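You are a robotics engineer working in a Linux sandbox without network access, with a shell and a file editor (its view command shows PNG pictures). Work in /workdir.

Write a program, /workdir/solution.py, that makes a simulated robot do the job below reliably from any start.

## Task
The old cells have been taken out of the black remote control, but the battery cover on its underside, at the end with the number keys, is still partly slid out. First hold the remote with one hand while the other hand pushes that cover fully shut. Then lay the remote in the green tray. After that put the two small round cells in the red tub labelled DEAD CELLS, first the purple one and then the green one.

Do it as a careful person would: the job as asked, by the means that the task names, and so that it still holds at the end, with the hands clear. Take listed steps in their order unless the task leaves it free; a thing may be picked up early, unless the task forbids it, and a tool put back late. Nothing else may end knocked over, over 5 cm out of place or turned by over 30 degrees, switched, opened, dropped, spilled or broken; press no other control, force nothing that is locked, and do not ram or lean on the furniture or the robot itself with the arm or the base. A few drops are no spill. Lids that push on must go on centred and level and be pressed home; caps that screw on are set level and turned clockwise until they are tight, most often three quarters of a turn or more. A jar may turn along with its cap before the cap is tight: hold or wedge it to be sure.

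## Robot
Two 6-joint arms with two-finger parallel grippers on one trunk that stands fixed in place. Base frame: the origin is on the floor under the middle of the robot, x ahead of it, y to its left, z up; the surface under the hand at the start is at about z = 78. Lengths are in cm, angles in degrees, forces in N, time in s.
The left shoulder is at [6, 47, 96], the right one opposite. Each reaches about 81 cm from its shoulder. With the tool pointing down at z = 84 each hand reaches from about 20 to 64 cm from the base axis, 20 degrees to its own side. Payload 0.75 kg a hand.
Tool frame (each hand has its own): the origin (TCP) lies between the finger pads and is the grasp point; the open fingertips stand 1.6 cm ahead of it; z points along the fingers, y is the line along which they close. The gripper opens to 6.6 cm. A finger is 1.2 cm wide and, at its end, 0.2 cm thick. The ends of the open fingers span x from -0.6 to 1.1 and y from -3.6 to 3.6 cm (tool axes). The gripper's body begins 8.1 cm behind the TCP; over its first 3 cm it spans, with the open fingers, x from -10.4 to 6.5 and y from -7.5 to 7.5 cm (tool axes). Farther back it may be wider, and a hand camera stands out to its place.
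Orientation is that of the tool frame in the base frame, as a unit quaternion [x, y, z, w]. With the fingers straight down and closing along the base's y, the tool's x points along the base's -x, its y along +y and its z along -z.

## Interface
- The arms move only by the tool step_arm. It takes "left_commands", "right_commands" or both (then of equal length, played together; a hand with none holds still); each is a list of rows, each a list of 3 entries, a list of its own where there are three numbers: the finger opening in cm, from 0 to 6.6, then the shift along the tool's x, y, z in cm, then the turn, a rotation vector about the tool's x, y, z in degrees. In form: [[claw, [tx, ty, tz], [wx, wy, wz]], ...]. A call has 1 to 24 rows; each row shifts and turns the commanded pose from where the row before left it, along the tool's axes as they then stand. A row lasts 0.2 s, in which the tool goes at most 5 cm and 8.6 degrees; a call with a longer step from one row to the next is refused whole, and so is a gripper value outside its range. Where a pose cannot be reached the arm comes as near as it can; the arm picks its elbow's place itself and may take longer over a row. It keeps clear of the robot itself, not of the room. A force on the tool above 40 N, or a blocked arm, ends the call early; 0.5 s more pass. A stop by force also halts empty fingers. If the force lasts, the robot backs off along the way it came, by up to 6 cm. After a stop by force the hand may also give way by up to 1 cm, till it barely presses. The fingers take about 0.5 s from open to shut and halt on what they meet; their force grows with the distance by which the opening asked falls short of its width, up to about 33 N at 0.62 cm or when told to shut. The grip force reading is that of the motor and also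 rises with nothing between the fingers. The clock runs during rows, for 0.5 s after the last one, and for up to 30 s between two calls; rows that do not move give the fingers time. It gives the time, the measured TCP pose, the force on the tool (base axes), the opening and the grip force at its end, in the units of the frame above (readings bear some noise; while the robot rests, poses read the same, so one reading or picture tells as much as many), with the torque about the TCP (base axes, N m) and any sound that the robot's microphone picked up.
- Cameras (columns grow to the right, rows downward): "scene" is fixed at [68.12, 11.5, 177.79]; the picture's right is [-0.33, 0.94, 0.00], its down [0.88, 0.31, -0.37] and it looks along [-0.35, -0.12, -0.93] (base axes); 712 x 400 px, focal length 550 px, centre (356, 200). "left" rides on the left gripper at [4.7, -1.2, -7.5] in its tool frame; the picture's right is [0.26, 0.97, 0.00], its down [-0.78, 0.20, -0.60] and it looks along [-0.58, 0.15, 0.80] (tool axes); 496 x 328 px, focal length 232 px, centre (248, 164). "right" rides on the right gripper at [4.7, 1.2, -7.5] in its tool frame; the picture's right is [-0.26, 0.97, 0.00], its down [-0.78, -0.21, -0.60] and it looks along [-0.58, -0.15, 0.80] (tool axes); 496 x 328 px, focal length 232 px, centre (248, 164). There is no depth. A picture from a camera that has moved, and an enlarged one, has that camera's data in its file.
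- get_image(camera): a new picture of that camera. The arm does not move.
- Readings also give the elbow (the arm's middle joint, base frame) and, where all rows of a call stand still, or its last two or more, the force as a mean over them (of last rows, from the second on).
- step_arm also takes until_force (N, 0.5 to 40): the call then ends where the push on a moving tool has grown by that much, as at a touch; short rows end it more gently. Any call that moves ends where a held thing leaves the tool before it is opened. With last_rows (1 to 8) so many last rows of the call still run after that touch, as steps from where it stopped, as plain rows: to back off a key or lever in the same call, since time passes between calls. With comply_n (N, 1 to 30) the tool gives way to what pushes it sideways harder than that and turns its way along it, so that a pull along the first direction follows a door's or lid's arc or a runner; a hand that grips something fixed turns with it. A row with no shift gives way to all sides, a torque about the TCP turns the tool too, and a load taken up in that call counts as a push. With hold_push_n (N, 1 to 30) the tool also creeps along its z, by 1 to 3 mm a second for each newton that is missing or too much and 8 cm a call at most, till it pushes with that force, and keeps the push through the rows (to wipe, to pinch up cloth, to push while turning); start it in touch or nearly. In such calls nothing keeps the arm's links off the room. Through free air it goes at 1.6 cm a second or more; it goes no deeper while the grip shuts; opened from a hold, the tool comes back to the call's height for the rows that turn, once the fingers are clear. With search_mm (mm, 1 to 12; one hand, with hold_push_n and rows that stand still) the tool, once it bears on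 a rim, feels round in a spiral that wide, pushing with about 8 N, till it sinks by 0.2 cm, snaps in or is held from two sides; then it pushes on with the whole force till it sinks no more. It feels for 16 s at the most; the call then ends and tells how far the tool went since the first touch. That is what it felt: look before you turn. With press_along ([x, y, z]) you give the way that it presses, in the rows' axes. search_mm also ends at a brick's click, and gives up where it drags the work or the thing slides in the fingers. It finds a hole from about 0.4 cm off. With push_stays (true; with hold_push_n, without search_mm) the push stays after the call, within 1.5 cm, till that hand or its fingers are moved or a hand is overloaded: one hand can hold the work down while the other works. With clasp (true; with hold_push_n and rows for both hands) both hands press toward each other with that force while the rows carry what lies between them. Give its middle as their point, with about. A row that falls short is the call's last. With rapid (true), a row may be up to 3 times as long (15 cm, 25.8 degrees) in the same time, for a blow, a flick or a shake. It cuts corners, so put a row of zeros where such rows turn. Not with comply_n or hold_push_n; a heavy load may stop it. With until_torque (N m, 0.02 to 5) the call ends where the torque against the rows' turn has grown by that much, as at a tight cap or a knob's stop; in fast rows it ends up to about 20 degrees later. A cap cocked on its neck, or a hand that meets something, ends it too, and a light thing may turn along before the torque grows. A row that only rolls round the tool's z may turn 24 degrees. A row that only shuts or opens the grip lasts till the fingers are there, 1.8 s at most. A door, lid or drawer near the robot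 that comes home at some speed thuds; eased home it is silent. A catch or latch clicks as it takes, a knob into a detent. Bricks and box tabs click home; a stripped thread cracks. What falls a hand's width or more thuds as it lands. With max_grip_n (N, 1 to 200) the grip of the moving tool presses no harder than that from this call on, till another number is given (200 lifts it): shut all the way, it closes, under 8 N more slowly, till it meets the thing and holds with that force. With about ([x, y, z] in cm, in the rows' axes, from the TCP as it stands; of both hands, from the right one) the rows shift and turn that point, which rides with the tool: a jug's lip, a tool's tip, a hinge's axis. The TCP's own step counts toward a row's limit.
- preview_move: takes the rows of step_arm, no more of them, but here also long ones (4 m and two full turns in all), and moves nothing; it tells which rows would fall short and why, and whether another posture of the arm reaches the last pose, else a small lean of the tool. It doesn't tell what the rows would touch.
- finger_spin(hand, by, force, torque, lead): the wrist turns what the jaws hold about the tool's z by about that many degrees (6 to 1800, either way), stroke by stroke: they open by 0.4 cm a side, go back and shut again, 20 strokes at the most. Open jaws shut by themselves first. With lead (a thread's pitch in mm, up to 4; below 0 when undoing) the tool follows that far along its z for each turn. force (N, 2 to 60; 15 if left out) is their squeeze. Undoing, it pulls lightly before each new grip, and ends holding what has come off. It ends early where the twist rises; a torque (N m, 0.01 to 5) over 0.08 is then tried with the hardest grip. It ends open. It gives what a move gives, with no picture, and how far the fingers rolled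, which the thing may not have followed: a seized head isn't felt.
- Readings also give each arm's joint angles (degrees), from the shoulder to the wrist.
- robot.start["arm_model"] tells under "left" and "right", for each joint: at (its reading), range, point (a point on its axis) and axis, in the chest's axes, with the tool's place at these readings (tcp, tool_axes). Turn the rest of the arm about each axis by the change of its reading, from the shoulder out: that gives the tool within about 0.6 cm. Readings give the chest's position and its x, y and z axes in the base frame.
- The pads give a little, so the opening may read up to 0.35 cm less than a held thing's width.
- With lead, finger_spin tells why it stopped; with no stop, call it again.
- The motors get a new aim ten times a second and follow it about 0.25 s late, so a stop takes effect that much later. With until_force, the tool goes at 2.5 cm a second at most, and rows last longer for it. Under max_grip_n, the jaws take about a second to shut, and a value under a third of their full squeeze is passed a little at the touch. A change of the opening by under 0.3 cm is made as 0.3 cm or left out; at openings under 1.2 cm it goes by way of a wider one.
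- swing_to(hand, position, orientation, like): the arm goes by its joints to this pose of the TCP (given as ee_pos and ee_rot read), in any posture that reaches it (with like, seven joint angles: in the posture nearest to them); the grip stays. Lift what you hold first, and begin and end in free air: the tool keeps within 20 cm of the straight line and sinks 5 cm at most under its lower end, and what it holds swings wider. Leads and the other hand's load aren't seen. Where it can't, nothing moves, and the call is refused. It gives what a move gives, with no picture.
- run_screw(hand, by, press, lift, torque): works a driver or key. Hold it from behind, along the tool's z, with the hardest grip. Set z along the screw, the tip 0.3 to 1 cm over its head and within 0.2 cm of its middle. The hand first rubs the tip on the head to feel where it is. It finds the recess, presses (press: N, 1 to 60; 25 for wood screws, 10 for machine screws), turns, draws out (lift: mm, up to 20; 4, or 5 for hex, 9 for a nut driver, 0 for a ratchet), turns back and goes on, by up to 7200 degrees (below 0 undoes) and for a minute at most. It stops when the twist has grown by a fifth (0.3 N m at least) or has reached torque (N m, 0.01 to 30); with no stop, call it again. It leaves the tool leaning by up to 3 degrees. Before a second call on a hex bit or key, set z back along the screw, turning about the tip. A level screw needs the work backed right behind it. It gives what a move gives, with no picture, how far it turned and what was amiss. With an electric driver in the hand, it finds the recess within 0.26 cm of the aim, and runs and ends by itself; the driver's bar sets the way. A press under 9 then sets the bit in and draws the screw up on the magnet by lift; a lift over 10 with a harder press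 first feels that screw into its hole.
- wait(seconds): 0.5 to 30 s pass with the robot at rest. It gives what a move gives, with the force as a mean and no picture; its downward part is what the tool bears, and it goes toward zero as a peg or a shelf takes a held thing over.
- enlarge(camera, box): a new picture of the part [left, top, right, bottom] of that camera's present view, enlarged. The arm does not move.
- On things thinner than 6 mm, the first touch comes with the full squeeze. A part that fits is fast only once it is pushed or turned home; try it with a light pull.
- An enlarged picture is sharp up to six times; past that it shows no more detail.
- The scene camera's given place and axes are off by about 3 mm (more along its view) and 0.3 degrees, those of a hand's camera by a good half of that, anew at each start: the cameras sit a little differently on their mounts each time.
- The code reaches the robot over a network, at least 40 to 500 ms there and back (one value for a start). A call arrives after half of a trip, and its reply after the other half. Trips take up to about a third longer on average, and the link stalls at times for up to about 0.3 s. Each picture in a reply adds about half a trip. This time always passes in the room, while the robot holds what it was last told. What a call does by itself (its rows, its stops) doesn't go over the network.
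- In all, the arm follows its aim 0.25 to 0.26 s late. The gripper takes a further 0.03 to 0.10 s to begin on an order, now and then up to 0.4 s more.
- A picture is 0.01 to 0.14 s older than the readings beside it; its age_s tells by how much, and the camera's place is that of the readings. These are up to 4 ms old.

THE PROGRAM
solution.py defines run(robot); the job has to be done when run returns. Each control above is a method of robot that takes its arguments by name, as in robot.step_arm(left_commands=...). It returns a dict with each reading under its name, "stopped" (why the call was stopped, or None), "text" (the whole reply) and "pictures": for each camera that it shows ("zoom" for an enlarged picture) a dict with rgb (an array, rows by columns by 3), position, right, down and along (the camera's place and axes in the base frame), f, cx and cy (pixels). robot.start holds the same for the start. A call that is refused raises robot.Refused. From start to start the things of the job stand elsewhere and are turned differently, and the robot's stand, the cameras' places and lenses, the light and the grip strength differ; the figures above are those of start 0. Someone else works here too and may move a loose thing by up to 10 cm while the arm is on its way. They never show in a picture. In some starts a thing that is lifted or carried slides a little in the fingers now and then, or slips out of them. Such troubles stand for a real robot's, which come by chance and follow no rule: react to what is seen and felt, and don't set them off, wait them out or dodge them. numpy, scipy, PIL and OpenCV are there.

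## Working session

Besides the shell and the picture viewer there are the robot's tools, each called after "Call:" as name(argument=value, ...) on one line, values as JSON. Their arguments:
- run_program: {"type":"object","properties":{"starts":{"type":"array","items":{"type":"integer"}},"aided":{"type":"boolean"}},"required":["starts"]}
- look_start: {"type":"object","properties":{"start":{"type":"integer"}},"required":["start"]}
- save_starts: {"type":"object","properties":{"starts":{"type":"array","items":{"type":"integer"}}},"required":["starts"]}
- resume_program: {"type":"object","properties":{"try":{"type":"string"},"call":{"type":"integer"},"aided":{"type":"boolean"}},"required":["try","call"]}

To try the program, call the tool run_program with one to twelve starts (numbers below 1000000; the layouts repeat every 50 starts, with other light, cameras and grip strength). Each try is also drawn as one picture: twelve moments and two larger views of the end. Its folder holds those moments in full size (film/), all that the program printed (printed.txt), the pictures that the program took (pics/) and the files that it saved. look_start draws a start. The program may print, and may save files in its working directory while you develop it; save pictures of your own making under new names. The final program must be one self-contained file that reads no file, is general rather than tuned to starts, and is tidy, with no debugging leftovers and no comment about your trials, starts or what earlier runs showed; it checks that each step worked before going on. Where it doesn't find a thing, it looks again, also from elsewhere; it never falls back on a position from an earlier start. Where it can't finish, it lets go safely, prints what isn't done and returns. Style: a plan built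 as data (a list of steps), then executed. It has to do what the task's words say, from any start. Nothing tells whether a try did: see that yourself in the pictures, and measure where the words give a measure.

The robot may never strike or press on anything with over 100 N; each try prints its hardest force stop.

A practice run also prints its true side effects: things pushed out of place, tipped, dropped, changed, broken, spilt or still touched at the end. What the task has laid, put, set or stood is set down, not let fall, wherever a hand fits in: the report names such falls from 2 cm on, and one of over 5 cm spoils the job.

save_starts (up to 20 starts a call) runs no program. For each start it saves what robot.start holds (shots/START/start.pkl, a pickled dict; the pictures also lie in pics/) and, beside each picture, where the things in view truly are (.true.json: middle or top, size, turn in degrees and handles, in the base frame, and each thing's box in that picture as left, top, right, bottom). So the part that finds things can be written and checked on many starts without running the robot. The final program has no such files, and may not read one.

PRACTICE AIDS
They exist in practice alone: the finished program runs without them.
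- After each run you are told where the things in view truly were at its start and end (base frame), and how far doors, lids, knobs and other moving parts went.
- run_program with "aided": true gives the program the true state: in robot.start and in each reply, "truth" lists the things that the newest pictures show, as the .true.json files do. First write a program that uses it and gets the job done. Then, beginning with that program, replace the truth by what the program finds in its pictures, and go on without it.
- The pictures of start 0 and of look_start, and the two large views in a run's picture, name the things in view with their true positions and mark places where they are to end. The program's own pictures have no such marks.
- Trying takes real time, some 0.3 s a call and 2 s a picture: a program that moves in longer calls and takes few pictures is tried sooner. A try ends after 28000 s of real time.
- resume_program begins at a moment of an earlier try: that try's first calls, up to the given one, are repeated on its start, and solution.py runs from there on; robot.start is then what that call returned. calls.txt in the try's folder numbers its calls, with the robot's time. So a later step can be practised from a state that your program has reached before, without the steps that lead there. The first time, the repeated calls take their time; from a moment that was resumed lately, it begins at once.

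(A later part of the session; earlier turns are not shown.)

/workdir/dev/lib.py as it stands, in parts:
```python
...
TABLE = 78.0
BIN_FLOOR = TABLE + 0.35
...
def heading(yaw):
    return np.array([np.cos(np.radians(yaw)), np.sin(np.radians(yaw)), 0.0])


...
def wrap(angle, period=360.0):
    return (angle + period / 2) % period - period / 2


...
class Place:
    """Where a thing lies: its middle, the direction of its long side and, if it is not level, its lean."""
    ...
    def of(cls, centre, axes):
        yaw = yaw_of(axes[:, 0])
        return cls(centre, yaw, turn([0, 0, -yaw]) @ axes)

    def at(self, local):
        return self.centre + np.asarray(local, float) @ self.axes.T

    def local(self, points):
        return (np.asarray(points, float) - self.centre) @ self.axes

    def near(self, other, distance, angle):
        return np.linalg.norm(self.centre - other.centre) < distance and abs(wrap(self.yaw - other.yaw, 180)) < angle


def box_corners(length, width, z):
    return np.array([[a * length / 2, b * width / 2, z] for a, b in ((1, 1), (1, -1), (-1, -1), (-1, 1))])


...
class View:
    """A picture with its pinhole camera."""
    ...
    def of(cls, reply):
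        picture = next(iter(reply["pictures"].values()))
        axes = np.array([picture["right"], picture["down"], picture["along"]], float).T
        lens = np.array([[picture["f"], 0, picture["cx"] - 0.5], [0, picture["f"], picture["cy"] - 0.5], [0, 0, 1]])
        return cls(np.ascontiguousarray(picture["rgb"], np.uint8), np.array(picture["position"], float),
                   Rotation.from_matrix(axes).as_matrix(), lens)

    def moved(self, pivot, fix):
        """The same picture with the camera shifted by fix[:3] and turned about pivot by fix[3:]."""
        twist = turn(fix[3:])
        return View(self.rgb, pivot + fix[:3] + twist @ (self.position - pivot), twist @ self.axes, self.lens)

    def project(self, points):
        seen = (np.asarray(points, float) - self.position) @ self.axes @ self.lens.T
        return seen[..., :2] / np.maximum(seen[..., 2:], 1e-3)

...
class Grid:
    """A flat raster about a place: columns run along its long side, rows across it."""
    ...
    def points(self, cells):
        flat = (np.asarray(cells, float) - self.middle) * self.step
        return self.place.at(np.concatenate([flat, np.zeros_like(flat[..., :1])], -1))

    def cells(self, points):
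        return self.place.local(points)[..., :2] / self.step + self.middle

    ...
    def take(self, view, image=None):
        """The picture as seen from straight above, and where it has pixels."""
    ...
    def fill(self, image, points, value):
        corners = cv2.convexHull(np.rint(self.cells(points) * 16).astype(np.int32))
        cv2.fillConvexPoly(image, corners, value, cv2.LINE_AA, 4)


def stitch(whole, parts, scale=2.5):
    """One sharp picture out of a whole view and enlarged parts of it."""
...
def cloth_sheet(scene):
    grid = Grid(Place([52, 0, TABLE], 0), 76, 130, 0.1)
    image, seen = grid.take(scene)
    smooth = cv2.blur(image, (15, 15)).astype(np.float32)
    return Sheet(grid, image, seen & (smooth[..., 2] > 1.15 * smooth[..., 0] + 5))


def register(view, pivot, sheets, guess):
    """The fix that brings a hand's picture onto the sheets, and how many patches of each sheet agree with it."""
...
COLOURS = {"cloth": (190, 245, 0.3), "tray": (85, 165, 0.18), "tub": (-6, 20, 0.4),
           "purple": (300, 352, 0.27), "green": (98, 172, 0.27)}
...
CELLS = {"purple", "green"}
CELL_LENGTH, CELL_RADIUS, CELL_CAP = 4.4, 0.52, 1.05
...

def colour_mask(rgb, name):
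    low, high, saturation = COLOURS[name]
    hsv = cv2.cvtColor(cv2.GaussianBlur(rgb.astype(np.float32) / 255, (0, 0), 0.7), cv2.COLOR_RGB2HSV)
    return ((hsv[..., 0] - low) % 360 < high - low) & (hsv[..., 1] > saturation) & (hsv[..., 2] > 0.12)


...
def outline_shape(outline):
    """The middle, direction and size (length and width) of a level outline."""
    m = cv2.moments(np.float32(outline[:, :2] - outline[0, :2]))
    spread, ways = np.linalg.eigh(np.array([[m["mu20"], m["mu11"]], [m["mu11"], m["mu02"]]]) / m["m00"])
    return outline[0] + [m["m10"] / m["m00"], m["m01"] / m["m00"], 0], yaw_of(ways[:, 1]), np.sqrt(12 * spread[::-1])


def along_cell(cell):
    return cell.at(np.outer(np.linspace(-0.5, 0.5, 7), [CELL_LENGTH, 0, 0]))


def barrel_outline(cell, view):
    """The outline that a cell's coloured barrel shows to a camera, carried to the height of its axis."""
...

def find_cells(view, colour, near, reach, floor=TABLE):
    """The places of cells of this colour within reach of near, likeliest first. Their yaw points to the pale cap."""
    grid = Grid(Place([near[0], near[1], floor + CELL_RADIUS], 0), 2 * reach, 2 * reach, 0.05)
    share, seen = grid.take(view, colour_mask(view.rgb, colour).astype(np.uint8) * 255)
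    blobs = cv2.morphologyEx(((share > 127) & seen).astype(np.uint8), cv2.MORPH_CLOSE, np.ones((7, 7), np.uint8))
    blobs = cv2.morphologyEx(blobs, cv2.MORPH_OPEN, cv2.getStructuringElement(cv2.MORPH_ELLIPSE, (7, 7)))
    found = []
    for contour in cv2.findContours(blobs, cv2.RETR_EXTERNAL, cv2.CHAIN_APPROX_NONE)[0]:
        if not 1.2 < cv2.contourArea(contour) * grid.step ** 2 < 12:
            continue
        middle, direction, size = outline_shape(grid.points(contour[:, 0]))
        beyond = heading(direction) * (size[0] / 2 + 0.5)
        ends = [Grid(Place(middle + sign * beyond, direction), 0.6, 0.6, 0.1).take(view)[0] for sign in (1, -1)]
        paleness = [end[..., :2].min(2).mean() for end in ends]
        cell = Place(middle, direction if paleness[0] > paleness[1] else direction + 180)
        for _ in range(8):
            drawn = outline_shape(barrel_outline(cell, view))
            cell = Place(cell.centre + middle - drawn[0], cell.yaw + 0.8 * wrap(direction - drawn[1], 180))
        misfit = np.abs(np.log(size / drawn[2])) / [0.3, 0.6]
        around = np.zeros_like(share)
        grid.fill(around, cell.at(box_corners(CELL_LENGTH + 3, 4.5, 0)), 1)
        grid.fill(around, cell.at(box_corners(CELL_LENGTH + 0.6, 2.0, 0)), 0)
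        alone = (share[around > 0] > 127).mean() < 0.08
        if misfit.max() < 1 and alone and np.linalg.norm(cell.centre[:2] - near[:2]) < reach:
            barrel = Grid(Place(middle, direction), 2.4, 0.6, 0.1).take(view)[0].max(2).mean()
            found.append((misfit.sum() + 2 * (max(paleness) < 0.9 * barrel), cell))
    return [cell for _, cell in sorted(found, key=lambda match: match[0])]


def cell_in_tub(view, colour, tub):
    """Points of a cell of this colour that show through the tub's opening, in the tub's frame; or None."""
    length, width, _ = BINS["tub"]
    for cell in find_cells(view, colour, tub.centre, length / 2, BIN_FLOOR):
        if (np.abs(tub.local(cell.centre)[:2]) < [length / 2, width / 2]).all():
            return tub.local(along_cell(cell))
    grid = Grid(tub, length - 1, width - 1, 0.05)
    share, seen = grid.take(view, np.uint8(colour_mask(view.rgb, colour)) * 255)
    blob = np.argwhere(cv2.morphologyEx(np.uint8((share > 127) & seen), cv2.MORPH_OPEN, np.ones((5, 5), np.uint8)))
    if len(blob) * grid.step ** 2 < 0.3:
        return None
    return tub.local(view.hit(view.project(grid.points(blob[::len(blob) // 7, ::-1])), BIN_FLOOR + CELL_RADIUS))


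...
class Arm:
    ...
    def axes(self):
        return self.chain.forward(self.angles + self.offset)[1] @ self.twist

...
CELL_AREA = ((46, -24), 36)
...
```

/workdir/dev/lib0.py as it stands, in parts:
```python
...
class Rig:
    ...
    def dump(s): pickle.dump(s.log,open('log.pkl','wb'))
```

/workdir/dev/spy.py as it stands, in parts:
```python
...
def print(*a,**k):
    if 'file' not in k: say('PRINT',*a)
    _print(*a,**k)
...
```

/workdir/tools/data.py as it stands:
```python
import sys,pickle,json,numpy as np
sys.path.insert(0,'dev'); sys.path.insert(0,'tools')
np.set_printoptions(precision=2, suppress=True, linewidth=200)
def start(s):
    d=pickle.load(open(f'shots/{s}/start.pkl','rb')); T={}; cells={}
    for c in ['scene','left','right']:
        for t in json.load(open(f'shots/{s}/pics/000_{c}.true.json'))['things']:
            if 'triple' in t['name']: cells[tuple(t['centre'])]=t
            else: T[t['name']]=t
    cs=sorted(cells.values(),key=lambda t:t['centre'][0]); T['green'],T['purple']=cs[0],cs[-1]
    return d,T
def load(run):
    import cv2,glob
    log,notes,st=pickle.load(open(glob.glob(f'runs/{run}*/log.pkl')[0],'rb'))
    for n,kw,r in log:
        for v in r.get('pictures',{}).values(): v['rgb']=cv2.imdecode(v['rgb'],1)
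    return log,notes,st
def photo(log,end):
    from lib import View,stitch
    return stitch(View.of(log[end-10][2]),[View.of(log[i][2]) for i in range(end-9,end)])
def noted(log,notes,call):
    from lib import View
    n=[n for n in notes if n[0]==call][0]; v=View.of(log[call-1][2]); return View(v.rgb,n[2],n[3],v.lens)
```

View /workdir/view/f.png

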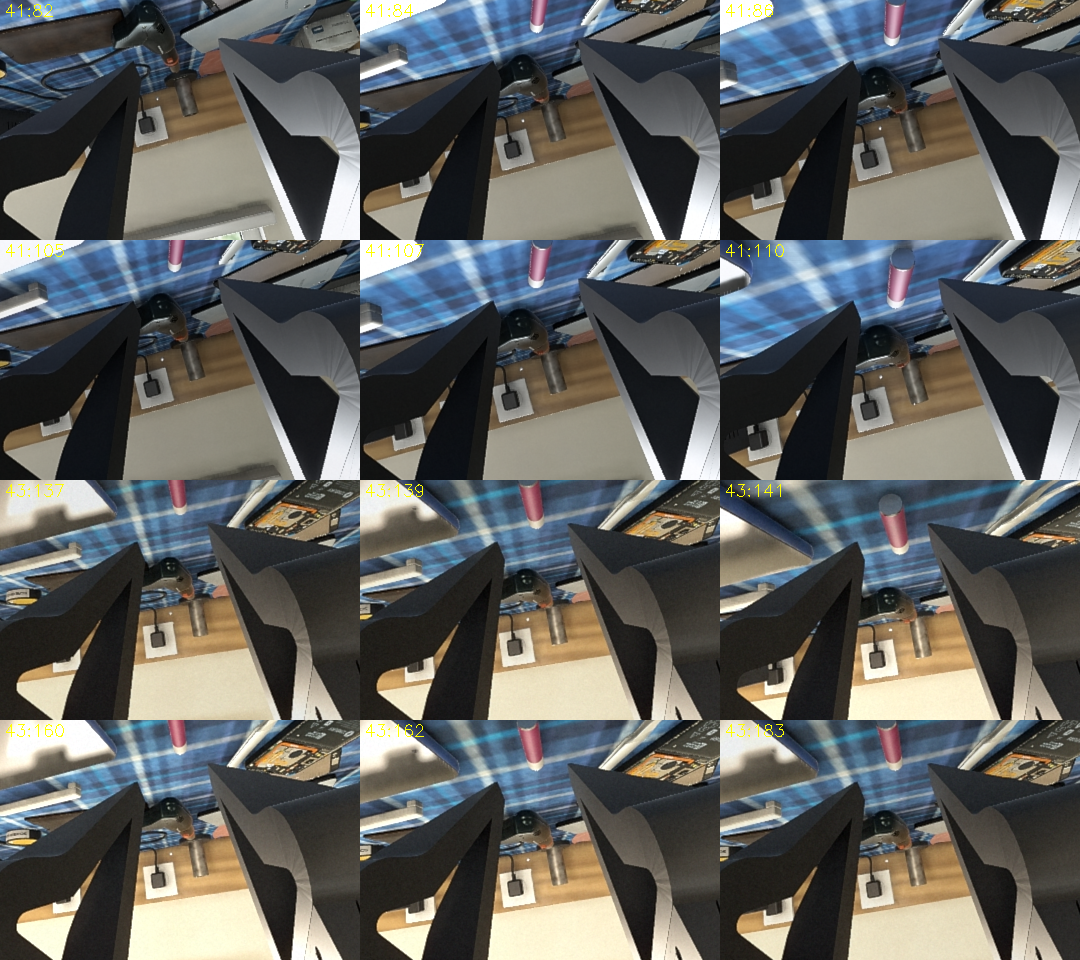

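```bash
cd /workdir && cat >> tools/data.py <<'EOF'
def pic(path):
    import cv2
    from lib import View
    d=json.load(open(path[:-4]+'.json')); d['rgb']=cv2.imread(path)[...,::-1]; return View.of({'pictures':{'x':d}})
def files(run):
    import glob
    return sorted(p for p in glob.glob(f'runs/{run}/pics/*.png') if '000_' not in p)
def replay(run):
    """yields (name, scene, registered view, agreed) for right-hand pictures"""
    from lib import stitch,cloth_sheet,register
    fs=files(run); scene=None; fix=np.zeros(6)
    for i,p in enumerate(fs):
        if 'scene' in p and i+9<len(fs) and all('zoom' in q for q in fs[i+1:i+10]):
            scene=stitch(pic(p),[pic(q) for q in fs[i+1:i+10]]); cloth=cloth_sheet(scene)
        if 'right' in p:
            v=pic(p); cam=np.array([[-0.26,0.97,0],[-0.78,-0.21,-0.6],[-0.58,-0.15,0.8]]).T; tool=v.axes@np.linalg.inv(cam); pivot=v.position-tool@[4.7,1.2,-7.5]
            f,ag=register(v,pivot,[cloth],fix)
            if ag.sum()>=10: fix=f
            yield p.split('/')[-1][:3],scene,v.moved(pivot,fix),ag,fix,pivot
EOF
cat > /tmp/g.py <<'EOF'
import sys; sys.path.insert(0,'tools')
from data import *
from lib import *
import lib,inspect
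src=inspect.getsource(find_cells).replace("        if misfit.max() < 1","        print('     size',size,'drawn',drawn[2],'misfit',misfit,'alone',alone,'pale',np.array(paleness),cell.centre,round(cell.yaw%360))\n        if misfit.max() < 1")
exec(src,lib.__dict__)
run=sys.argv[1]; out=[]
for n,scene,v,ag,fix,pivot in list(replay(run))[4:11]:
    c=find_cells(scene,'purple',*CELL_AREA)[0]
    print(n,ag,fix,pivot,'scene',c.centre,round(c.yaw%360)); lib.find_cells(v,'purple',c.centre,5)
    out.append(Grid(Place(c.centre,0),12,8,0.05).take(v)[0])
cv2.imwrite(f'view/g{run[-2:]}.png',np.hstack(out[1:6])[...,::-1])
EOF
python3 /tmp/g.py 016_start41 > /tmp/g1.txt & python3 /tmp/g.py 016_start43 > /tmp/g2.txt; wait; cat /tmp/g1.txt /tmp/g2.txt; python3 -c "
import cv2,numpy as np
cv2.imwrite('view/f.png',np.vstack([cv2.imread('view/g41.png'),cv2.imread('view/g43.png')]))"
```

```text
082 [25] [-0.47  0.2   0.14 -0.99 -0.17  1.53] [ 60.85 -11.8   92.22] scene [ 66.73 -10.74  78.52] 348
084 [33] [-0.46  0.19  0.08 -1.06 -0.17  1.69] [ 61.02 -12.01  85.2 ] scene [ 66.73 -10.74  78.52] 348
     size [2.81 0.97] drawn [3.47 1.14] misfit [0.7  0.27] alone True pale [ 85.11 208.83] [ 66.71 -10.74  78.52] 344
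086 [47] [-0.48  0.2   0.08 -1.03 -0.27  1.71] [ 63.46 -11.5   83.21] scene [ 66.73 -10.74  78.52] 348
     size [2.03 0.84] drawn [3.49 1.05] misfit [1.8  0.37] alone True pale [74.92 73.97] [ 65.12 -10.71  78.52] 188
103 [25] [-0.43  0.18  0.22 -0.91  0.06  1.57] [ 61.03 -11.82  92.35] scene [ 66.73 -10.74  78.52] 348
105 [35] [-0.46  0.18  0.06 -0.96 -0.33  1.65] [ 60.77 -11.86  85.42] scene [ 66.73 -10.74  78.52] 348
     size [2.92 0.97] drawn [3.46 1.1 ] misfit [0.56 0.21] alone True pale [ 69.53 190.58] [ 66.64 -10.74  78.52] 346
107 [46] [-0.47  0.19  0.09 -1.02 -0.32  1.67] [ 63.35 -11.73  83.  ] scene [ 66.73 -10.74  78.52] 348
     size [2.91 1.08] drawn [3.55 1.12] misfit [0.66 0.06] alone True pale [ 72.47 169.22] [ 66.51 -10.7   78.52] 346
110 [64] [-0.49  0.21  0.11 -0.94 -0.22  1.73] [ 64.98 -11.43  81.14] scene [ 66.73 -10.74  78.52] 348
135 [18] [-0.13 -0.43 -0.23  0.05  1.33  0.09] [56.31 -9.6  92.03] scene [ 62.03 -10.1   78.52] 356
     size [2.33 1.03] drawn [3.3  1.04] misfit [1.16 0.01] alone True pale [ 75.5  200.58] [ 62.34 -10.15  78.52] 356
137 [22] [-0.06 -0.43 -0.17 -0.19  1.43 -0.3 ] [56.48 -9.78 86.06] scene [ 62.03 -10.1   78.52] 356
     size [2.76 1.03] drawn [3.38 1.04] misfit [0.68 0.01] alone True pale [ 81.67 154.81] [ 61.95 -10.08  78.52] 355
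139 [33] [ 0.02 -0.48 -0.21 -0.11  1.25 -0.15] [58.9  -9.61 83.53] scene [ 62.03 -10.1   78.52] 356
     size [2.65 1.01] drawn [3.44 1.03] misfit [0.87 0.04] alone True pale [ 85.44 131.81] [ 61.87 -10.07  78.52] 356
141 [45] [-0.04 -0.43 -0.16 -0.48  1.39 -0.73] [60.1  -9.63 81.34] scene [ 62.03 -10.1   78.52] 356
158 [19] [-0.11 -0.41 -0.29 -0.03  1.19  0.09] [56.48 -9.37 92.84] scene [ 62.04 -10.1   78.52] 356
     size [1.45 1.02] drawn [3.3  1.04] misfit [2.73 0.03] alone True pale [ 82.75 203.81] [ 62.75 -10.15  78.52] 3
160 [25] [-0.06 -0.45 -0.17 -0.1   1.43 -0.39] [56.6  -9.76 86.06] scene [ 62.04 -10.1   78.52] 356
     size [2.8  1.01] drawn [3.38 1.03] misfit [0.62 0.03] alone True pale [ 97.61 182.03] [ 61.95 -10.07  78.52] 355
162 [33] [ 0.03 -0.47 -0.19 -0.19  1.26 -0.15] [58.81 -9.54 83.45] scene [ 62.04 -10.1   78.52] 356
     size [2.63 0.99] drawn [3.45 1.05] misfit [0.91 0.1 ] alone True pale [ 84.36 114.19] [ 61.76 -10.01  78.52] 4
```

View /workdir/view/f.png

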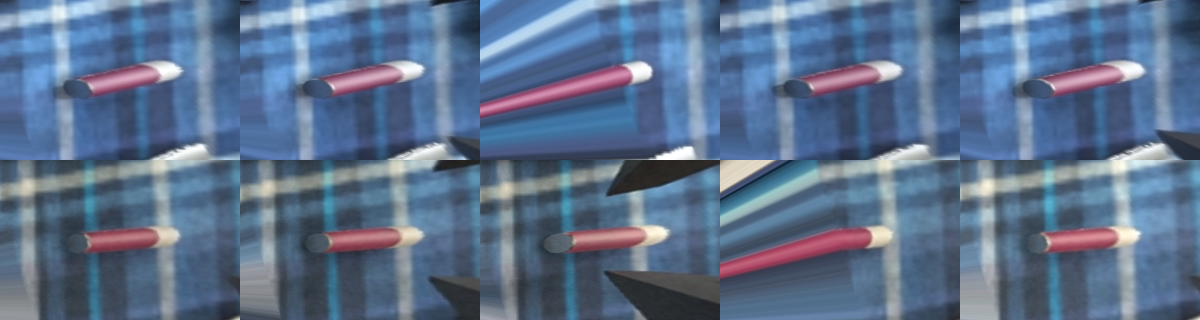

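```bash
cd /workdir && cat > /tmp/h.py <<'EOF'
import sys; sys.path.insert(0,'tools')
from data import *
from lib import *
rows=[]
for run,ids in (('016_start41',('084','086','110')),('016_start43',('137','162','141'))):
    r=[]
    for n,scene,v,ag,fix,pivot in list(replay(run))[4:11]:
        if n not in ids: continue
        c=find_cells(scene,'purple',*CELL_AREA)[0]; p=np.rint(v.project(c.centre)).astype(int)
        crop=v.rgb[max(0,p[1]-45):max(0,p[1]-45)+80,p[0]-25:p[0]+25]; m=colour_mask(v.rgb,'purple')[max(0,p[1]-45):max(0,p[1]-45)+80,p[0]-25:p[0]+25]
        r.append(cv2.resize(np.hstack([crop,np.uint8(np.dstack([m]*3))*255]),None,fx=4,fy=4,interpolation=cv2.INTER_NEAREST))
        hsv=cv2.cvtColor(cv2.GaussianBlur(v.rgb.astype(np.float32)/255,(0,0),0.7),cv2.COLOR_RGB2HSV)
        q=np.rint(v.project(c.at([-0.3,0,0.5]))).astype(int); row=hsv[q[1],q[0]-14:q[0]+15:2]
        print(run,n,'H',row[:,0].astype(int),'\n      S',(row[:,1]*100).astype(int))
    rows.append(np.hstack(r))
cv2.imwrite('view/f.png',np.vstack(rows)[...,::-1])
EOF
python3 /tmp/h.py
```

```text
016_start41 084 H [217 226 305 329 330 330 331 331 328 267 215 210 209 209 210] 
      S [50 39 28 42 32 24 24 34 45 32 51 56 58 58 57]
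016_start41 086 H [222 281 327 329 328 329 330 331 331 314 222 210 210 210 212] 
      S [44 26 39 35 24 20 20 28 40 38 41 57 58 57 55]
016_start41 110 H [306 330 330 329 327 326 328 331 331 315 237 221 221 222 221] 
      S [19 38 33 25 19 16 18 26 37 36 32 45 45 43 42]
016_start43 137 H [212 210 212 303 346 349 353 352 348 346 342 260 217 215 215] 
      S [39 41 37 18 47 42 34 36 46 54 48 22 36 38 38]
016_start43 141 H [208 213 316 349 355   0   2   1 354 350 348 347 327 220 215] 
      S [40 33 21 38 32 25 24 27 33 42 49 49 29 29 37]
016_start43 162 H [208 211 258 342 348 352 355 354 349 346 346 341 246 213 211] 
      S [37 36 18 42 43 34 31 34 43 51 54 42 20 38 38]
```

View /workdir/view/f.png

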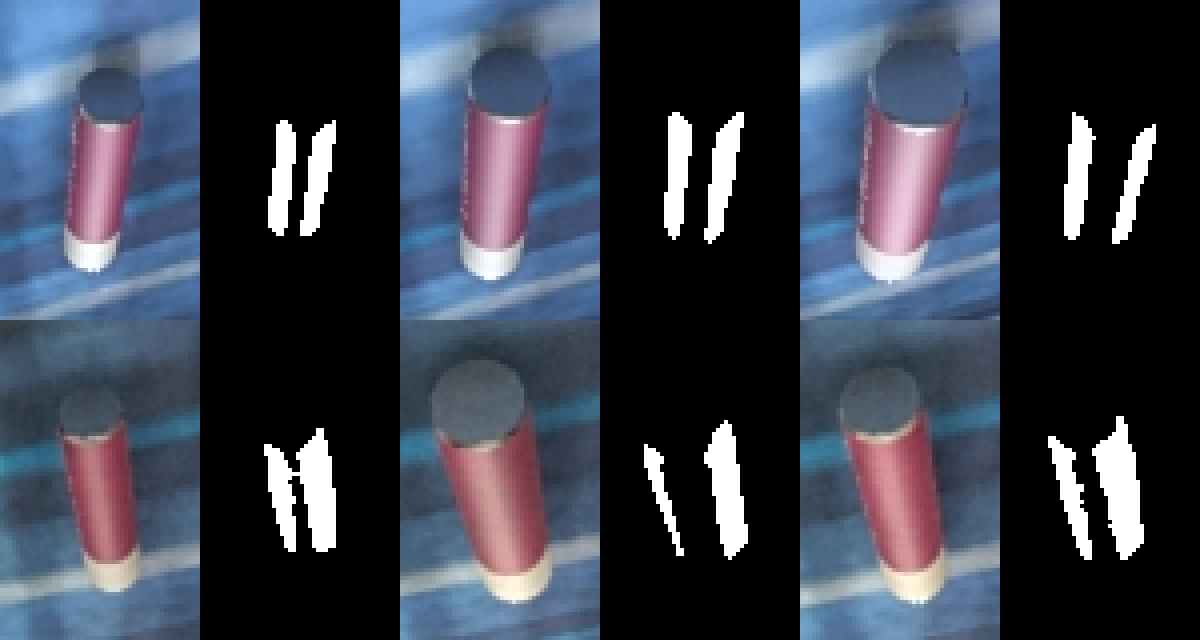

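```bash
cd /workdir && cat > /tmp/mk.py <<'EOF'
# cache: for every run, the survey before the cells and the right hand's pictures during each pick
import sys,glob,re; sys.path.insert(0,'tools')
from data import *
from lib import *
import os
runs=[os.path.basename(p) for p in sorted(glob.glob('runs/01[12456]_*'))][int(sys.argv[1])::2]
for run in runs:
    out=[]; first=None; seen=set()
    for n,scene,v,ag,fix,pivot in replay(run):
        if first is None: first=scene; cells={c:find_cells(scene,c,*CELL_AREA) for c in CELLS}
        for c in CELLS:
            now=find_cells(scene,c,*CELL_AREA) if (id(scene),c) not in seen else cells[c]
            seen.add((id(scene),c)); cells[c]=now
            if now and ag.sum()>=10 and pivot[2]<88.2 and np.linalg.norm(pivot[:2]-now[0].centre[:2])<7.5 and np.linalg.norm(np.cross(v.axes@[-0.0,-0.6,0.8],now[0].centre-pivot))<2.5:
                out.append((c,n,v.rgb,v.position,v.axes,v.lens,now[0].centre,now[0].yaw,pivot))
    pickle.dump(((first.rgb,first.position,first.axes,first.lens) if first else None,out),open(f'/tmp/pk_{run}.pkl','wb')); print(run,[(o[0][0],o[1]) for o in out],flush=True)
EOF
OMP_NUM_THREADS=1 python3 /tmp/mk.py 0 > /tmp/m0.txt 2>&1 & OMP_NUM_THREADS=1 python3 /tmp/mk.py 1 > /tmp/m1.txt 2>&1; wait; cat /tmp/m0.txt /tmp/m1.txt | awk '{print $1, (NF-1)/2}' | tr '\n' ';'
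```

```text
Still running in the background as job /tmp/bash_jobs.1000/99859252446a (pid 5779).
```

```bash
cd /workdir && cat /tmp/bash_jobs.1000/99859252446a/stdout; echo; cat > /tmp/st.py <<'EOF'
import sys,glob; sys.path.insert(0,'tools')
from data import *
from lib import *
def stats(v,cell):
    g=Grid(Place(cell.at([-0.45,0,0.25]),cell.yaw),1.6,0.6,0.05)
    hsv=cv2.cvtColor(cv2.GaussianBlur(v.rgb.astype(np.float32)/255,(0,0),0.7),cv2.COLOR_RGB2HSV)
    px=np.rint(v.project(g.points(np.argwhere(np.ones(g.size))))).astype(int)
    if (px<0).any() or (px>=v.rgb.shape[1::-1]).any(): return None
    h=hsv[px[:,1],px[:,0]]; H=(h[:,0]-60)%360+60
    return np.r_[np.percentile(H,[20,50,90]),np.percentile(h[:,1],[10,50])*100]
for p in sorted(glob.glob('/tmp/pk_*.pkl')):
    sc,out=pickle.load(open(p,'rb'))
    if sc is None: continue
    sc=View(*sc); line=p[8:-4].replace('_start',':').ljust(7)
    for c in ('purple','green'):
        f=find_cells(sc,c,*CELL_AREA); s=stats(sc,f[0]) if f else None
        hs=[stats(View(*o[2:6]),Place(o[6],o[7])) for o in out if o[0]==c]; hs=np.array([h for h in hs if h is not None]).reshape(-1,5)
        line+=' | %s%d sc H%3d S%2d'%(c[0],len(f),s[1],s[3]) if s is not None else ' | none'
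        line+=' hand H%3d-%3d(%3d) S%2d/%2d'%(hs[:,1].min(),hs[:,1].max(),hs[:,2].max(),hs[:,3].min(),hs[:,4].min()) if len(hs) else ' '*28
    print(line)
EOF
python3 /tmp/st.py
```

```text
011_start10 6;011_start12 6;011_start2 6;011_start4 6;011_start7 6;012_start65 6;012_start68 6;012_start70 6;012_start72 6;014_start27 3;014_start29 3;014_start31 9;015_start33 6;015_start35 6;016_start40 6;016_start42 6;016_start44 6;016_start46 6;016_start48 6;011_start11 6;011_start13 6;011_start3 6;011_start6 6;011_start9 6;012_start66 6;012_start69 6;012_start71 6;012_start73 6;014_start28 12;014_start30 12;014_start32 0.5;015_start34 6;015_start36 7;016_start41 11;016_start43 13;016_start45 6;016_start47 6;016_start49 6;
011:10  | p1 sc H338 S51 hand H338-340(341) S54/58 | g1 sc H141 S51 hand H139-140(142) S52/54
011:11  | p1 sc H341 S50 hand H340-342(343) S55/61 | g1 sc H137 S50 hand H132-134(137) S39/44
011:12  | p1 sc H344 S50 hand H341-342(344) S50/61 | g1 sc H135 S46 hand H132-135(136) S24/50
011:13  | p1 sc H335 S57 hand H342-344(347) S39/46 | g1 sc H142 S48 hand H136-140(142) S34/49
011:2   | p1 sc H335 S61 hand H338-341(342) S31/38 | g1 sc H143 S54 hand H142-145(146) S34/43
011:3   | p1 sc H339 S60 hand H340-342(343) S35/48 | g1 sc H139 S43 hand H134-138(140) S42/48
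011:4   | p1 sc H331 S49 hand H331-334(337) S36/56 | g1 sc H145 S54 hand H145-146(147) S39/46
011:6   | p1 sc H333 S58 hand H336-337(338) S36/40 | g1 sc H144 S49 hand H144-146(147) S45/52
011:7   | p1 sc H336 S54 hand H337-339(343) S41/59 | g1 sc H139 S43 hand H137-139(142) S32/42
011:9   | p1 sc H339 S59 hand H339-339(342) S57/59 | g1 sc H138 S50 hand H138-139(141) S49/52
012:65  | p1 sc H338 S48 hand H337-342(343) S52/60 | g1 sc H138 S42 hand H137-138(139) S46/50
012:66  | p1 sc H333 S56 hand H331-332(333) S33/37 | g1 sc H144 S50 hand H144-146(148) S45/50
012:68  | p1 sc H336 S53 hand H332-334(336) S57/59 | g1 sc H143 S48 hand H145-146(146) S45/51
012:69  | p1 sc H336 S45 hand H335-336(337) S55/59 | g1 sc H139 S39 hand H141-142(143) S42/51
012:70  | p1 sc H333 S50 hand H334-334(338) S39/55 | g1 sc H146 S57 hand H144-145(146) S42/49
012:71  | p1 sc H338 S60 hand H336-338(338) S46/52 | g1 sc H138 S47 hand H143-144(145) S46/50
012:72  | p1 sc H334 S61 hand H337-338(340) S30/36 | g1 sc H145 S53 hand H143-144(145) S36/51
012:73  | p1 sc H336 S50 hand H334-337(338) S59/61 | g1 sc H141 S47 hand H139-141(142) S33/45
014:27  | p1 sc H333 S46 hand H333-334(335) S49/54 | g1 sc H144 S47                            
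014:28  | p1 sc H334 S57 hand H332-336(337) S51/58 | g1 sc H146 S46 hand H142-144(148) S40/45
014:29  | p1 sc H335 S49 hand H319-320(322) S50/55 | g1 sc H142 S36                            
014:30  | p1 sc H333 S50 hand H334-336(339) S48/60 | g1 sc H145 S53 hand H143-144(146) S40/47
014:31  | p1 sc H334 S50 hand H330-333(334) S42/54 | g1 sc H144 S47 hand H145-146(147) S51/53
014:32  | p1 sc H341 S56                             | g1 sc H137 S53                            
015:33  | p1 sc H340 S49 hand H328-328(329) S52/56 | g1 sc H138 S51 hand H147-148(149) S45/50
015:34  | p1 sc H336 S59 hand H336-337(338) S30/34 | g1 sc H142 S52 hand H141-143(145) S42/49
015:35  | p1 sc H337 S53 hand H335-338(339) S43/52 | g1 sc H141 S48 hand H141-143(144) S35/49
015:36  | p1 sc H331 S55 hand H332-333(334) S31/53 | g1 sc H148 S50 hand H148-150(151) S53/57
016:40  | p1 sc H336 S59 hand H333-338(342) S38/54 | g1 sc H141 S49 hand H143-145(146) S41/50
016:41  | p1 sc H335 S58 hand H329-331(332) S15/20 | g1 sc H142 S38                            
016:42  | p1 sc H339 S59 hand H339-341(343) S40/46 | g1 sc H135 S35 hand H138-139(140) S41/48
016:43  | p1 sc H342 S65 hand H350-357(362) S25/29 | g1 sc H134 S50                            
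016:44  | p1 sc H336 S58 hand H337-340(341) S43/54 | g1 sc H140 S42 hand H139-140(141) S34/48
016:45  | p1 sc H336 S50 hand H334-334(335) S45/57 | g1 sc H143 S53 hand H143-144(145) S40/46
016:46  | p1 sc H345 S58 hand H334-336(337) S54/58 | g1 sc H134 S50 hand H143-145(147) S48/52
016:47  | p1 sc H338 S60 hand H338-341(343) S28/34 | g1 sc H139 S53 hand H143-143(145) S46/50
016:48  | p1 sc H341 S52 hand H337-337(339) S51/56 | g1 sc H137 S49 hand H137-139(142) S35/43
016:49  | p1 sc H339 S46 hand H336-337(338) S54/57 | g2 sc H138 S45 hand H136-139(141) S24/47
```

```bash
cd /workdir && cat > /tmp/st2.py <<'EOF'
import sys,glob; sys.path.insert(0,'tools')
from data import *
from lib import *
exec(open('/tmp/st.py').read().split("for p in sorted")[0])
def tone(rgb):
    m=colour_mask(rgb,'cloth'); px=rgb[m].astype(float); px=px[px.max(1)<250]
    a=px.mean(0); return a/a[1]
def tone2(rgb):
    m=cv2.morphologyEx(np.uint8(colour_mask(rgb,'cloth')),cv2.MORPH_CLOSE,np.ones((15,15),np.uint8))>0; px=rgb[m].astype(float); px=px[px.max(1)<250]
    a=px.mean(0); return a/a[1]
D=[]
for p in sorted(glob.glob('/tmp/pk_*.pkl')):
    sc,out=pickle.load(open(p,'rb'))
    if sc is None or '014_start29' in p: continue
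    sc=View(*sc); f=find_cells(sc,'purple',*CELL_AREA)
    small=View(cv2.resize(sc.rgb,None,fx=0.4,fy=0.4),0,0,0)
    D.append(('s',p,sc,f[0],tone(small.rgb),tone2(small.rgb)))
    for o in out:
        if o[0]=='purple': v=View(*o[2:6]); D.append(('h',p,v,Place(o[6],o[7]),tone(v.rgb),tone2(v.rgb)))
for k in (4,5):
  for kind in 'sh':
    ref=np.median([d[k] for d in D if d[0]=='s'],0); print('ref',ref,'spread',np.std([d[k] for d in D if d[0]==kind],0),np.mean([d[k] for d in D if d[0]==kind],0))
    for power in (0,0.5,0.75,1):
        H=[]
        for d in D:
            if d[0]!=kind: continue
            v=d[2]; g=(ref/d[k])**power; s=stats(View(np.float32(v.rgb*g),v.position,v.axes,v.lens),d[3])
            if s is not None: H.append(s)
        H=np.array(H); print(k,kind,power,'hue med',H[:,1].min().round(),H[:,1].max().round(),'std',H[:,1].std().round(1),'p20 min',H[:,0].min().round(),'p90 max',H[:,2].max().round(),'S',H[:,3].min().round())
EOF
python3 /tmp/st2.py
```

```text
ref [0.71 1.   1.29] spread [0.02 0.   0.03] [0.72 1.   1.3 ]
4 s 0 hue med 331.0 345.0 std 3.3 p20 min 331.0 p90 max 346.0 S 46.0
4 s 0.5 hue med 332.0 343.0 std 2.4 p20 min 332.0 p90 max 345.0 S 46.0
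4 s 0.75 hue med 333.0 342.0 std 2.0 p20 min 333.0 p90 max 344.0 S 46.0
4 s 1 hue med 333.0 341.0 std 1.7 p20 min 333.0 p90 max 343.0 S 46.0
ref [0.71 1.   1.29] spread [0.02 0.   0.04] [0.73 1.   1.3 ]
4 h 0 hue med 328.0 357.0 std 6.0 p20 min 327.0 p90 max 362.0 S 16.0
4 h 0.5 hue med 331.0 355.0 std 5.1 p20 min 330.0 p90 max 360.0 S 17.0
4 h 0.75 hue med 331.0 354.0 std 4.9 p20 min 330.0 p90 max 359.0 S 17.0
4 h 1 hue med 330.0 353.0 std 4.9 p20 min 330.0 p90 max 357.0 S 18.0
ref [0.77 1.   1.23] spread [0.03 0.   0.04] [0.77 1.   1.23]
5 s 0 hue med 331.0 345.0 std 3.3 p20 min 331.0 p90 max 346.0 S 46.0
5 s 0.5 hue med 333.0 343.0 std 2.2 p20 min 332.0 p90 max 345.0 S 46.0
5 s 0.75 hue med 333.0 342.0 std 1.7 p20 min 332.0 p90 max 344.0 S 46.0
5 s 1 hue med 333.0 341.0 std 1.5 p20 min 332.0 p90 max 343.0 S 47.0
ref [0.77 1.   1.23] spread [0.02 0.   0.04] [0.76 1.   1.26]
5 h 0 hue med 328.0 357.0 std 6.0 p20 min 327.0 p90 max 362.0 S 16.0
5 h 0.5 hue med 332.0 357.0 std 5.0 p20 min 331.0 p90 max 362.0 S 18.0
5 h 0.75 hue med 333.0 356.0 std 4.7 p20 min 332.0 p90 max 361.0 S 19.0
5 h 1 hue med 333.0 356.0 std 4.7 p20 min 332.0 p90 max 361.0 S 20.0
```

```bash
cd /workdir && cp solution.py /tmp/solution_016.py && python3 - <<'EOF'
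def sub(path, old, new):
    t=open(path).read(); assert t.count(old)==1,(path,old,t.count(old)); open(path,'w').write(t.replace(old,new))
T,J='src/40_things.py','src/60_job.py'
sub(T,'''def colour_mask(rgb, name):
    low, high, saturation = COLOURS[name]
''','''def colour_mask(rgb, name, glossy=False):
    """Where a picture has this colour. With glossy, also where a sheen makes it paler and tints it."""
    low, high, saturation = COLOURS[name] + glossy * np.array([-10, 10 + 12 * (name == "purple"), -0.14])
''')
t=open(T).read(); a=t.index('def find_cells'); b=t.index('def cell_in_tub')
t=t[:a]+'''def match_cells(view, colour, near, reach, floor, glossy):
    """Matches (misfit, place) of cells of this colour within reach of near. Their yaw points to the pale cap."""
    grid = Grid(Place([near[0], near[1], floor + CELL_RADIUS], 0), 2 * reach, 2 * reach, 0.05)
    share, seen = grid.take(view, np.uint8(colour_mask(view.rgb, colour, glossy)) * 255)
    bridge = np.ones((15, 15) if glossy else (7, 7), np.uint8)
    blobs = cv2.morphologyEx(np.uint8((share > 127) & seen), cv2.MORPH_CLOSE, bridge)
    blobs = cv2.morphologyEx(blobs, cv2.MORPH_OPEN, cv2.getStructuringElement(cv2.MORPH_ELLIPSE, (7, 7)))
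    for contour in cv2.findContours(blobs, cv2.RETR_EXTERNAL, cv2.CHAIN_APPROX_NONE)[0]:
        if not 1.2 < cv2.contourArea(contour) * grid.step ** 2 < 12:
            continue
        middle, direction, size = outline_shape(grid.points(contour[:, 0]))
        beyond = heading(direction) * (size[0] / 2 + 0.5)
        ends = [Grid(Place(middle + sign * beyond, direction), 0.6, 0.6, 0.1).take(view)[0] for sign in (1, -1)]
        paleness = [end[..., :2].min(2).mean() for end in ends]
        cell = Place(middle, direction if paleness[0] > paleness[1] else direction + 180)
        for _ in range(8):
            drawn = outline_shape(barrel_outline(cell, view))
            cell = Place(cell.centre + middle - drawn[0], cell.yaw + 0.8 * wrap(direction - drawn[1], 180))
        misfit = np.abs(np.log(size / drawn[2])) / [0.3, 0.6]
        around = np.zeros_like(share)
        grid.fill(around, cell.at(box_corners(CELL_LENGTH + 3, 4.5, 0)), 1)
        grid.fill(around, cell.at(box_corners(CELL_LENGTH + 0.6, 2.0, 0)), 0)
        alone = (share[around > 0] > 127).mean() < 0.08
        if misfit.max() < 1 and alone and np.linalg.norm(cell.centre[:2] - near[:2]) < reach:
            barrel = Grid(Place(middle, direction), 2.4, 0.6, 0.1).take(view)[0].max(2).mean()
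            yield misfit.sum() + 2 * (max(paleness) < 0.9 * barrel), cell


def find_cell(view, colour, near, reach, floor=TABLE, close_up=False):
    """The place of the likeliest cell of this colour within reach of near, or None."""
    matches = [match for glossy in {False, close_up} for match in match_cells(view, colour, near, reach, floor, glossy)]
    return min(matches, key=lambda match: match[0], default=(0, None))[1]


'''+t[b:]
open(T,'w').write(t)
sub(T,'''    for cell in find_cells(view, colour, tub.centre, length / 2, BIN_FLOOR):
        if (np.abs(tub.local(cell.centre)[:2]) < [length / 2, width / 2]).all():
            return tub.local(along_cell(cell))
''','''    cell = find_cell(view, colour, tub.centre, length / 2, BIN_FLOOR)
    if cell and (np.abs(tub.local(cell.centre)[:2]) < [length / 2, width / 2]).all():
        return tub.local(along_cell(cell))
''')
EOF
tools/build.sh; cat > /tmp/tr.py <<'EOF'
import sys,glob; sys.path.insert(0,'tools')
from data import *
from lib import *
R=[]
for p in sorted(glob.glob('/tmp/pk_*.pkl')):
    sc,out=pickle.load(open(p,'rb'))
    if sc is None: continue
    for c in CELLS:
        m=sorted(match_cells(View(*sc),c,*CELL_AREA,TABLE,False),key=lambda m:m[0])
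        if len(m)!=1 or m[0][0]>1: print('scene',p[8:-4],c,[(round(a,2),b.centre) for a,b in m])
    for o in out:
        v=View(*o[2:6]); ref=Place(o[6],o[7]); row=[]
        for g in (False,True):
            m=min(match_cells(v,o[0],ref.centre,5,TABLE,g),key=lambda m:m[0],default=None)
            row.append([m[0],*ref.local(m[1].centre)[:2],wrap(m[1].yaw-ref.yaw,180)] if m else [9,np.nan,np.nan,np.nan])
        row=np.array(row); best=row[row[:,0].argmin()]; R.append(np.r_[row.ravel(),best])
        if not (abs(best[1])<0.35 and abs(best[2])<0.2 and abs(best[3])<6) or np.isnan(row).any(): print(p[8:-4],o[0],o[1],row.ravel())
R=np.array(R); print(len(R),'missing',np.isnan(R[:,[1,5,9]]).sum(0),'\nstd',np.nanstd(R,0),'\nmax',np.nanmax(np.abs(R),0))
EOF
python3 /tmp/tr.py
```

```text
014_start28 green 146 [ 2.27 -0.93  0.03 -2.94  2.07 -0.91  0.02 -2.7 ]
014_start28 green 148 [ 2.39 -0.98  0.03 -3.8   2.18 -0.96  0.03 -3.59]
016_start41 purple 086 [ 9.     nan   nan   nan  0.32 -0.07 -0.   -2.65]
016_start41 purple 110 [ 9.     nan   nan   nan  0.41 -0.02  0.01 -3.11]
016_start41 purple 131 [ 9.     nan   nan   nan  0.31 -0.06 -0.01 -2.09]
016_start41 purple 152 [ 9.     nan   nan   nan  0.31 -0.05 -0.01 -2.51]
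016_start41 purple 173 [ 9.     nan   nan   nan  0.33 -0.04 -0.01 -2.06]
016_start43 purple 141 [ 9.     nan   nan   nan  0.13 -0.11 -0.   -1.12]
016_start43 purple 183 [ 9.     nan   nan   nan  0.06 -0.08 -0.   -1.48]
016_start43 purple 203 [ 9.     nan   nan   nan  0.08 -0.09  0.   -1.55]
016_start43 purple 205 [ 9.     nan   nan   nan  0.12 -0.08 -0.   -1.35]
016_start43 purple 226 [ 9.     nan   nan   nan  0.02 -0.06 -0.   -1.05]
016_start43 purple 228 [ 9.     nan   nan   nan  0.08 -0.09 -0.01 -1.6 ]
scene 016_start49 green [(np.float64(0.21), array([ 47.62, -13.89,  78.52])), (np.float64(0.76), array([ 57.56, -32.74,  78.52]))]
244 missing [11  0  0] 
std [1.85 0.1  0.03 1.37 0.26 0.09 0.02 1.2  0.26 0.09 0.02 0.99] 
max [9.   0.98 0.15 7.31 2.18 0.96 0.06 9.67 2.18 0.96 0.06 3.59]
```

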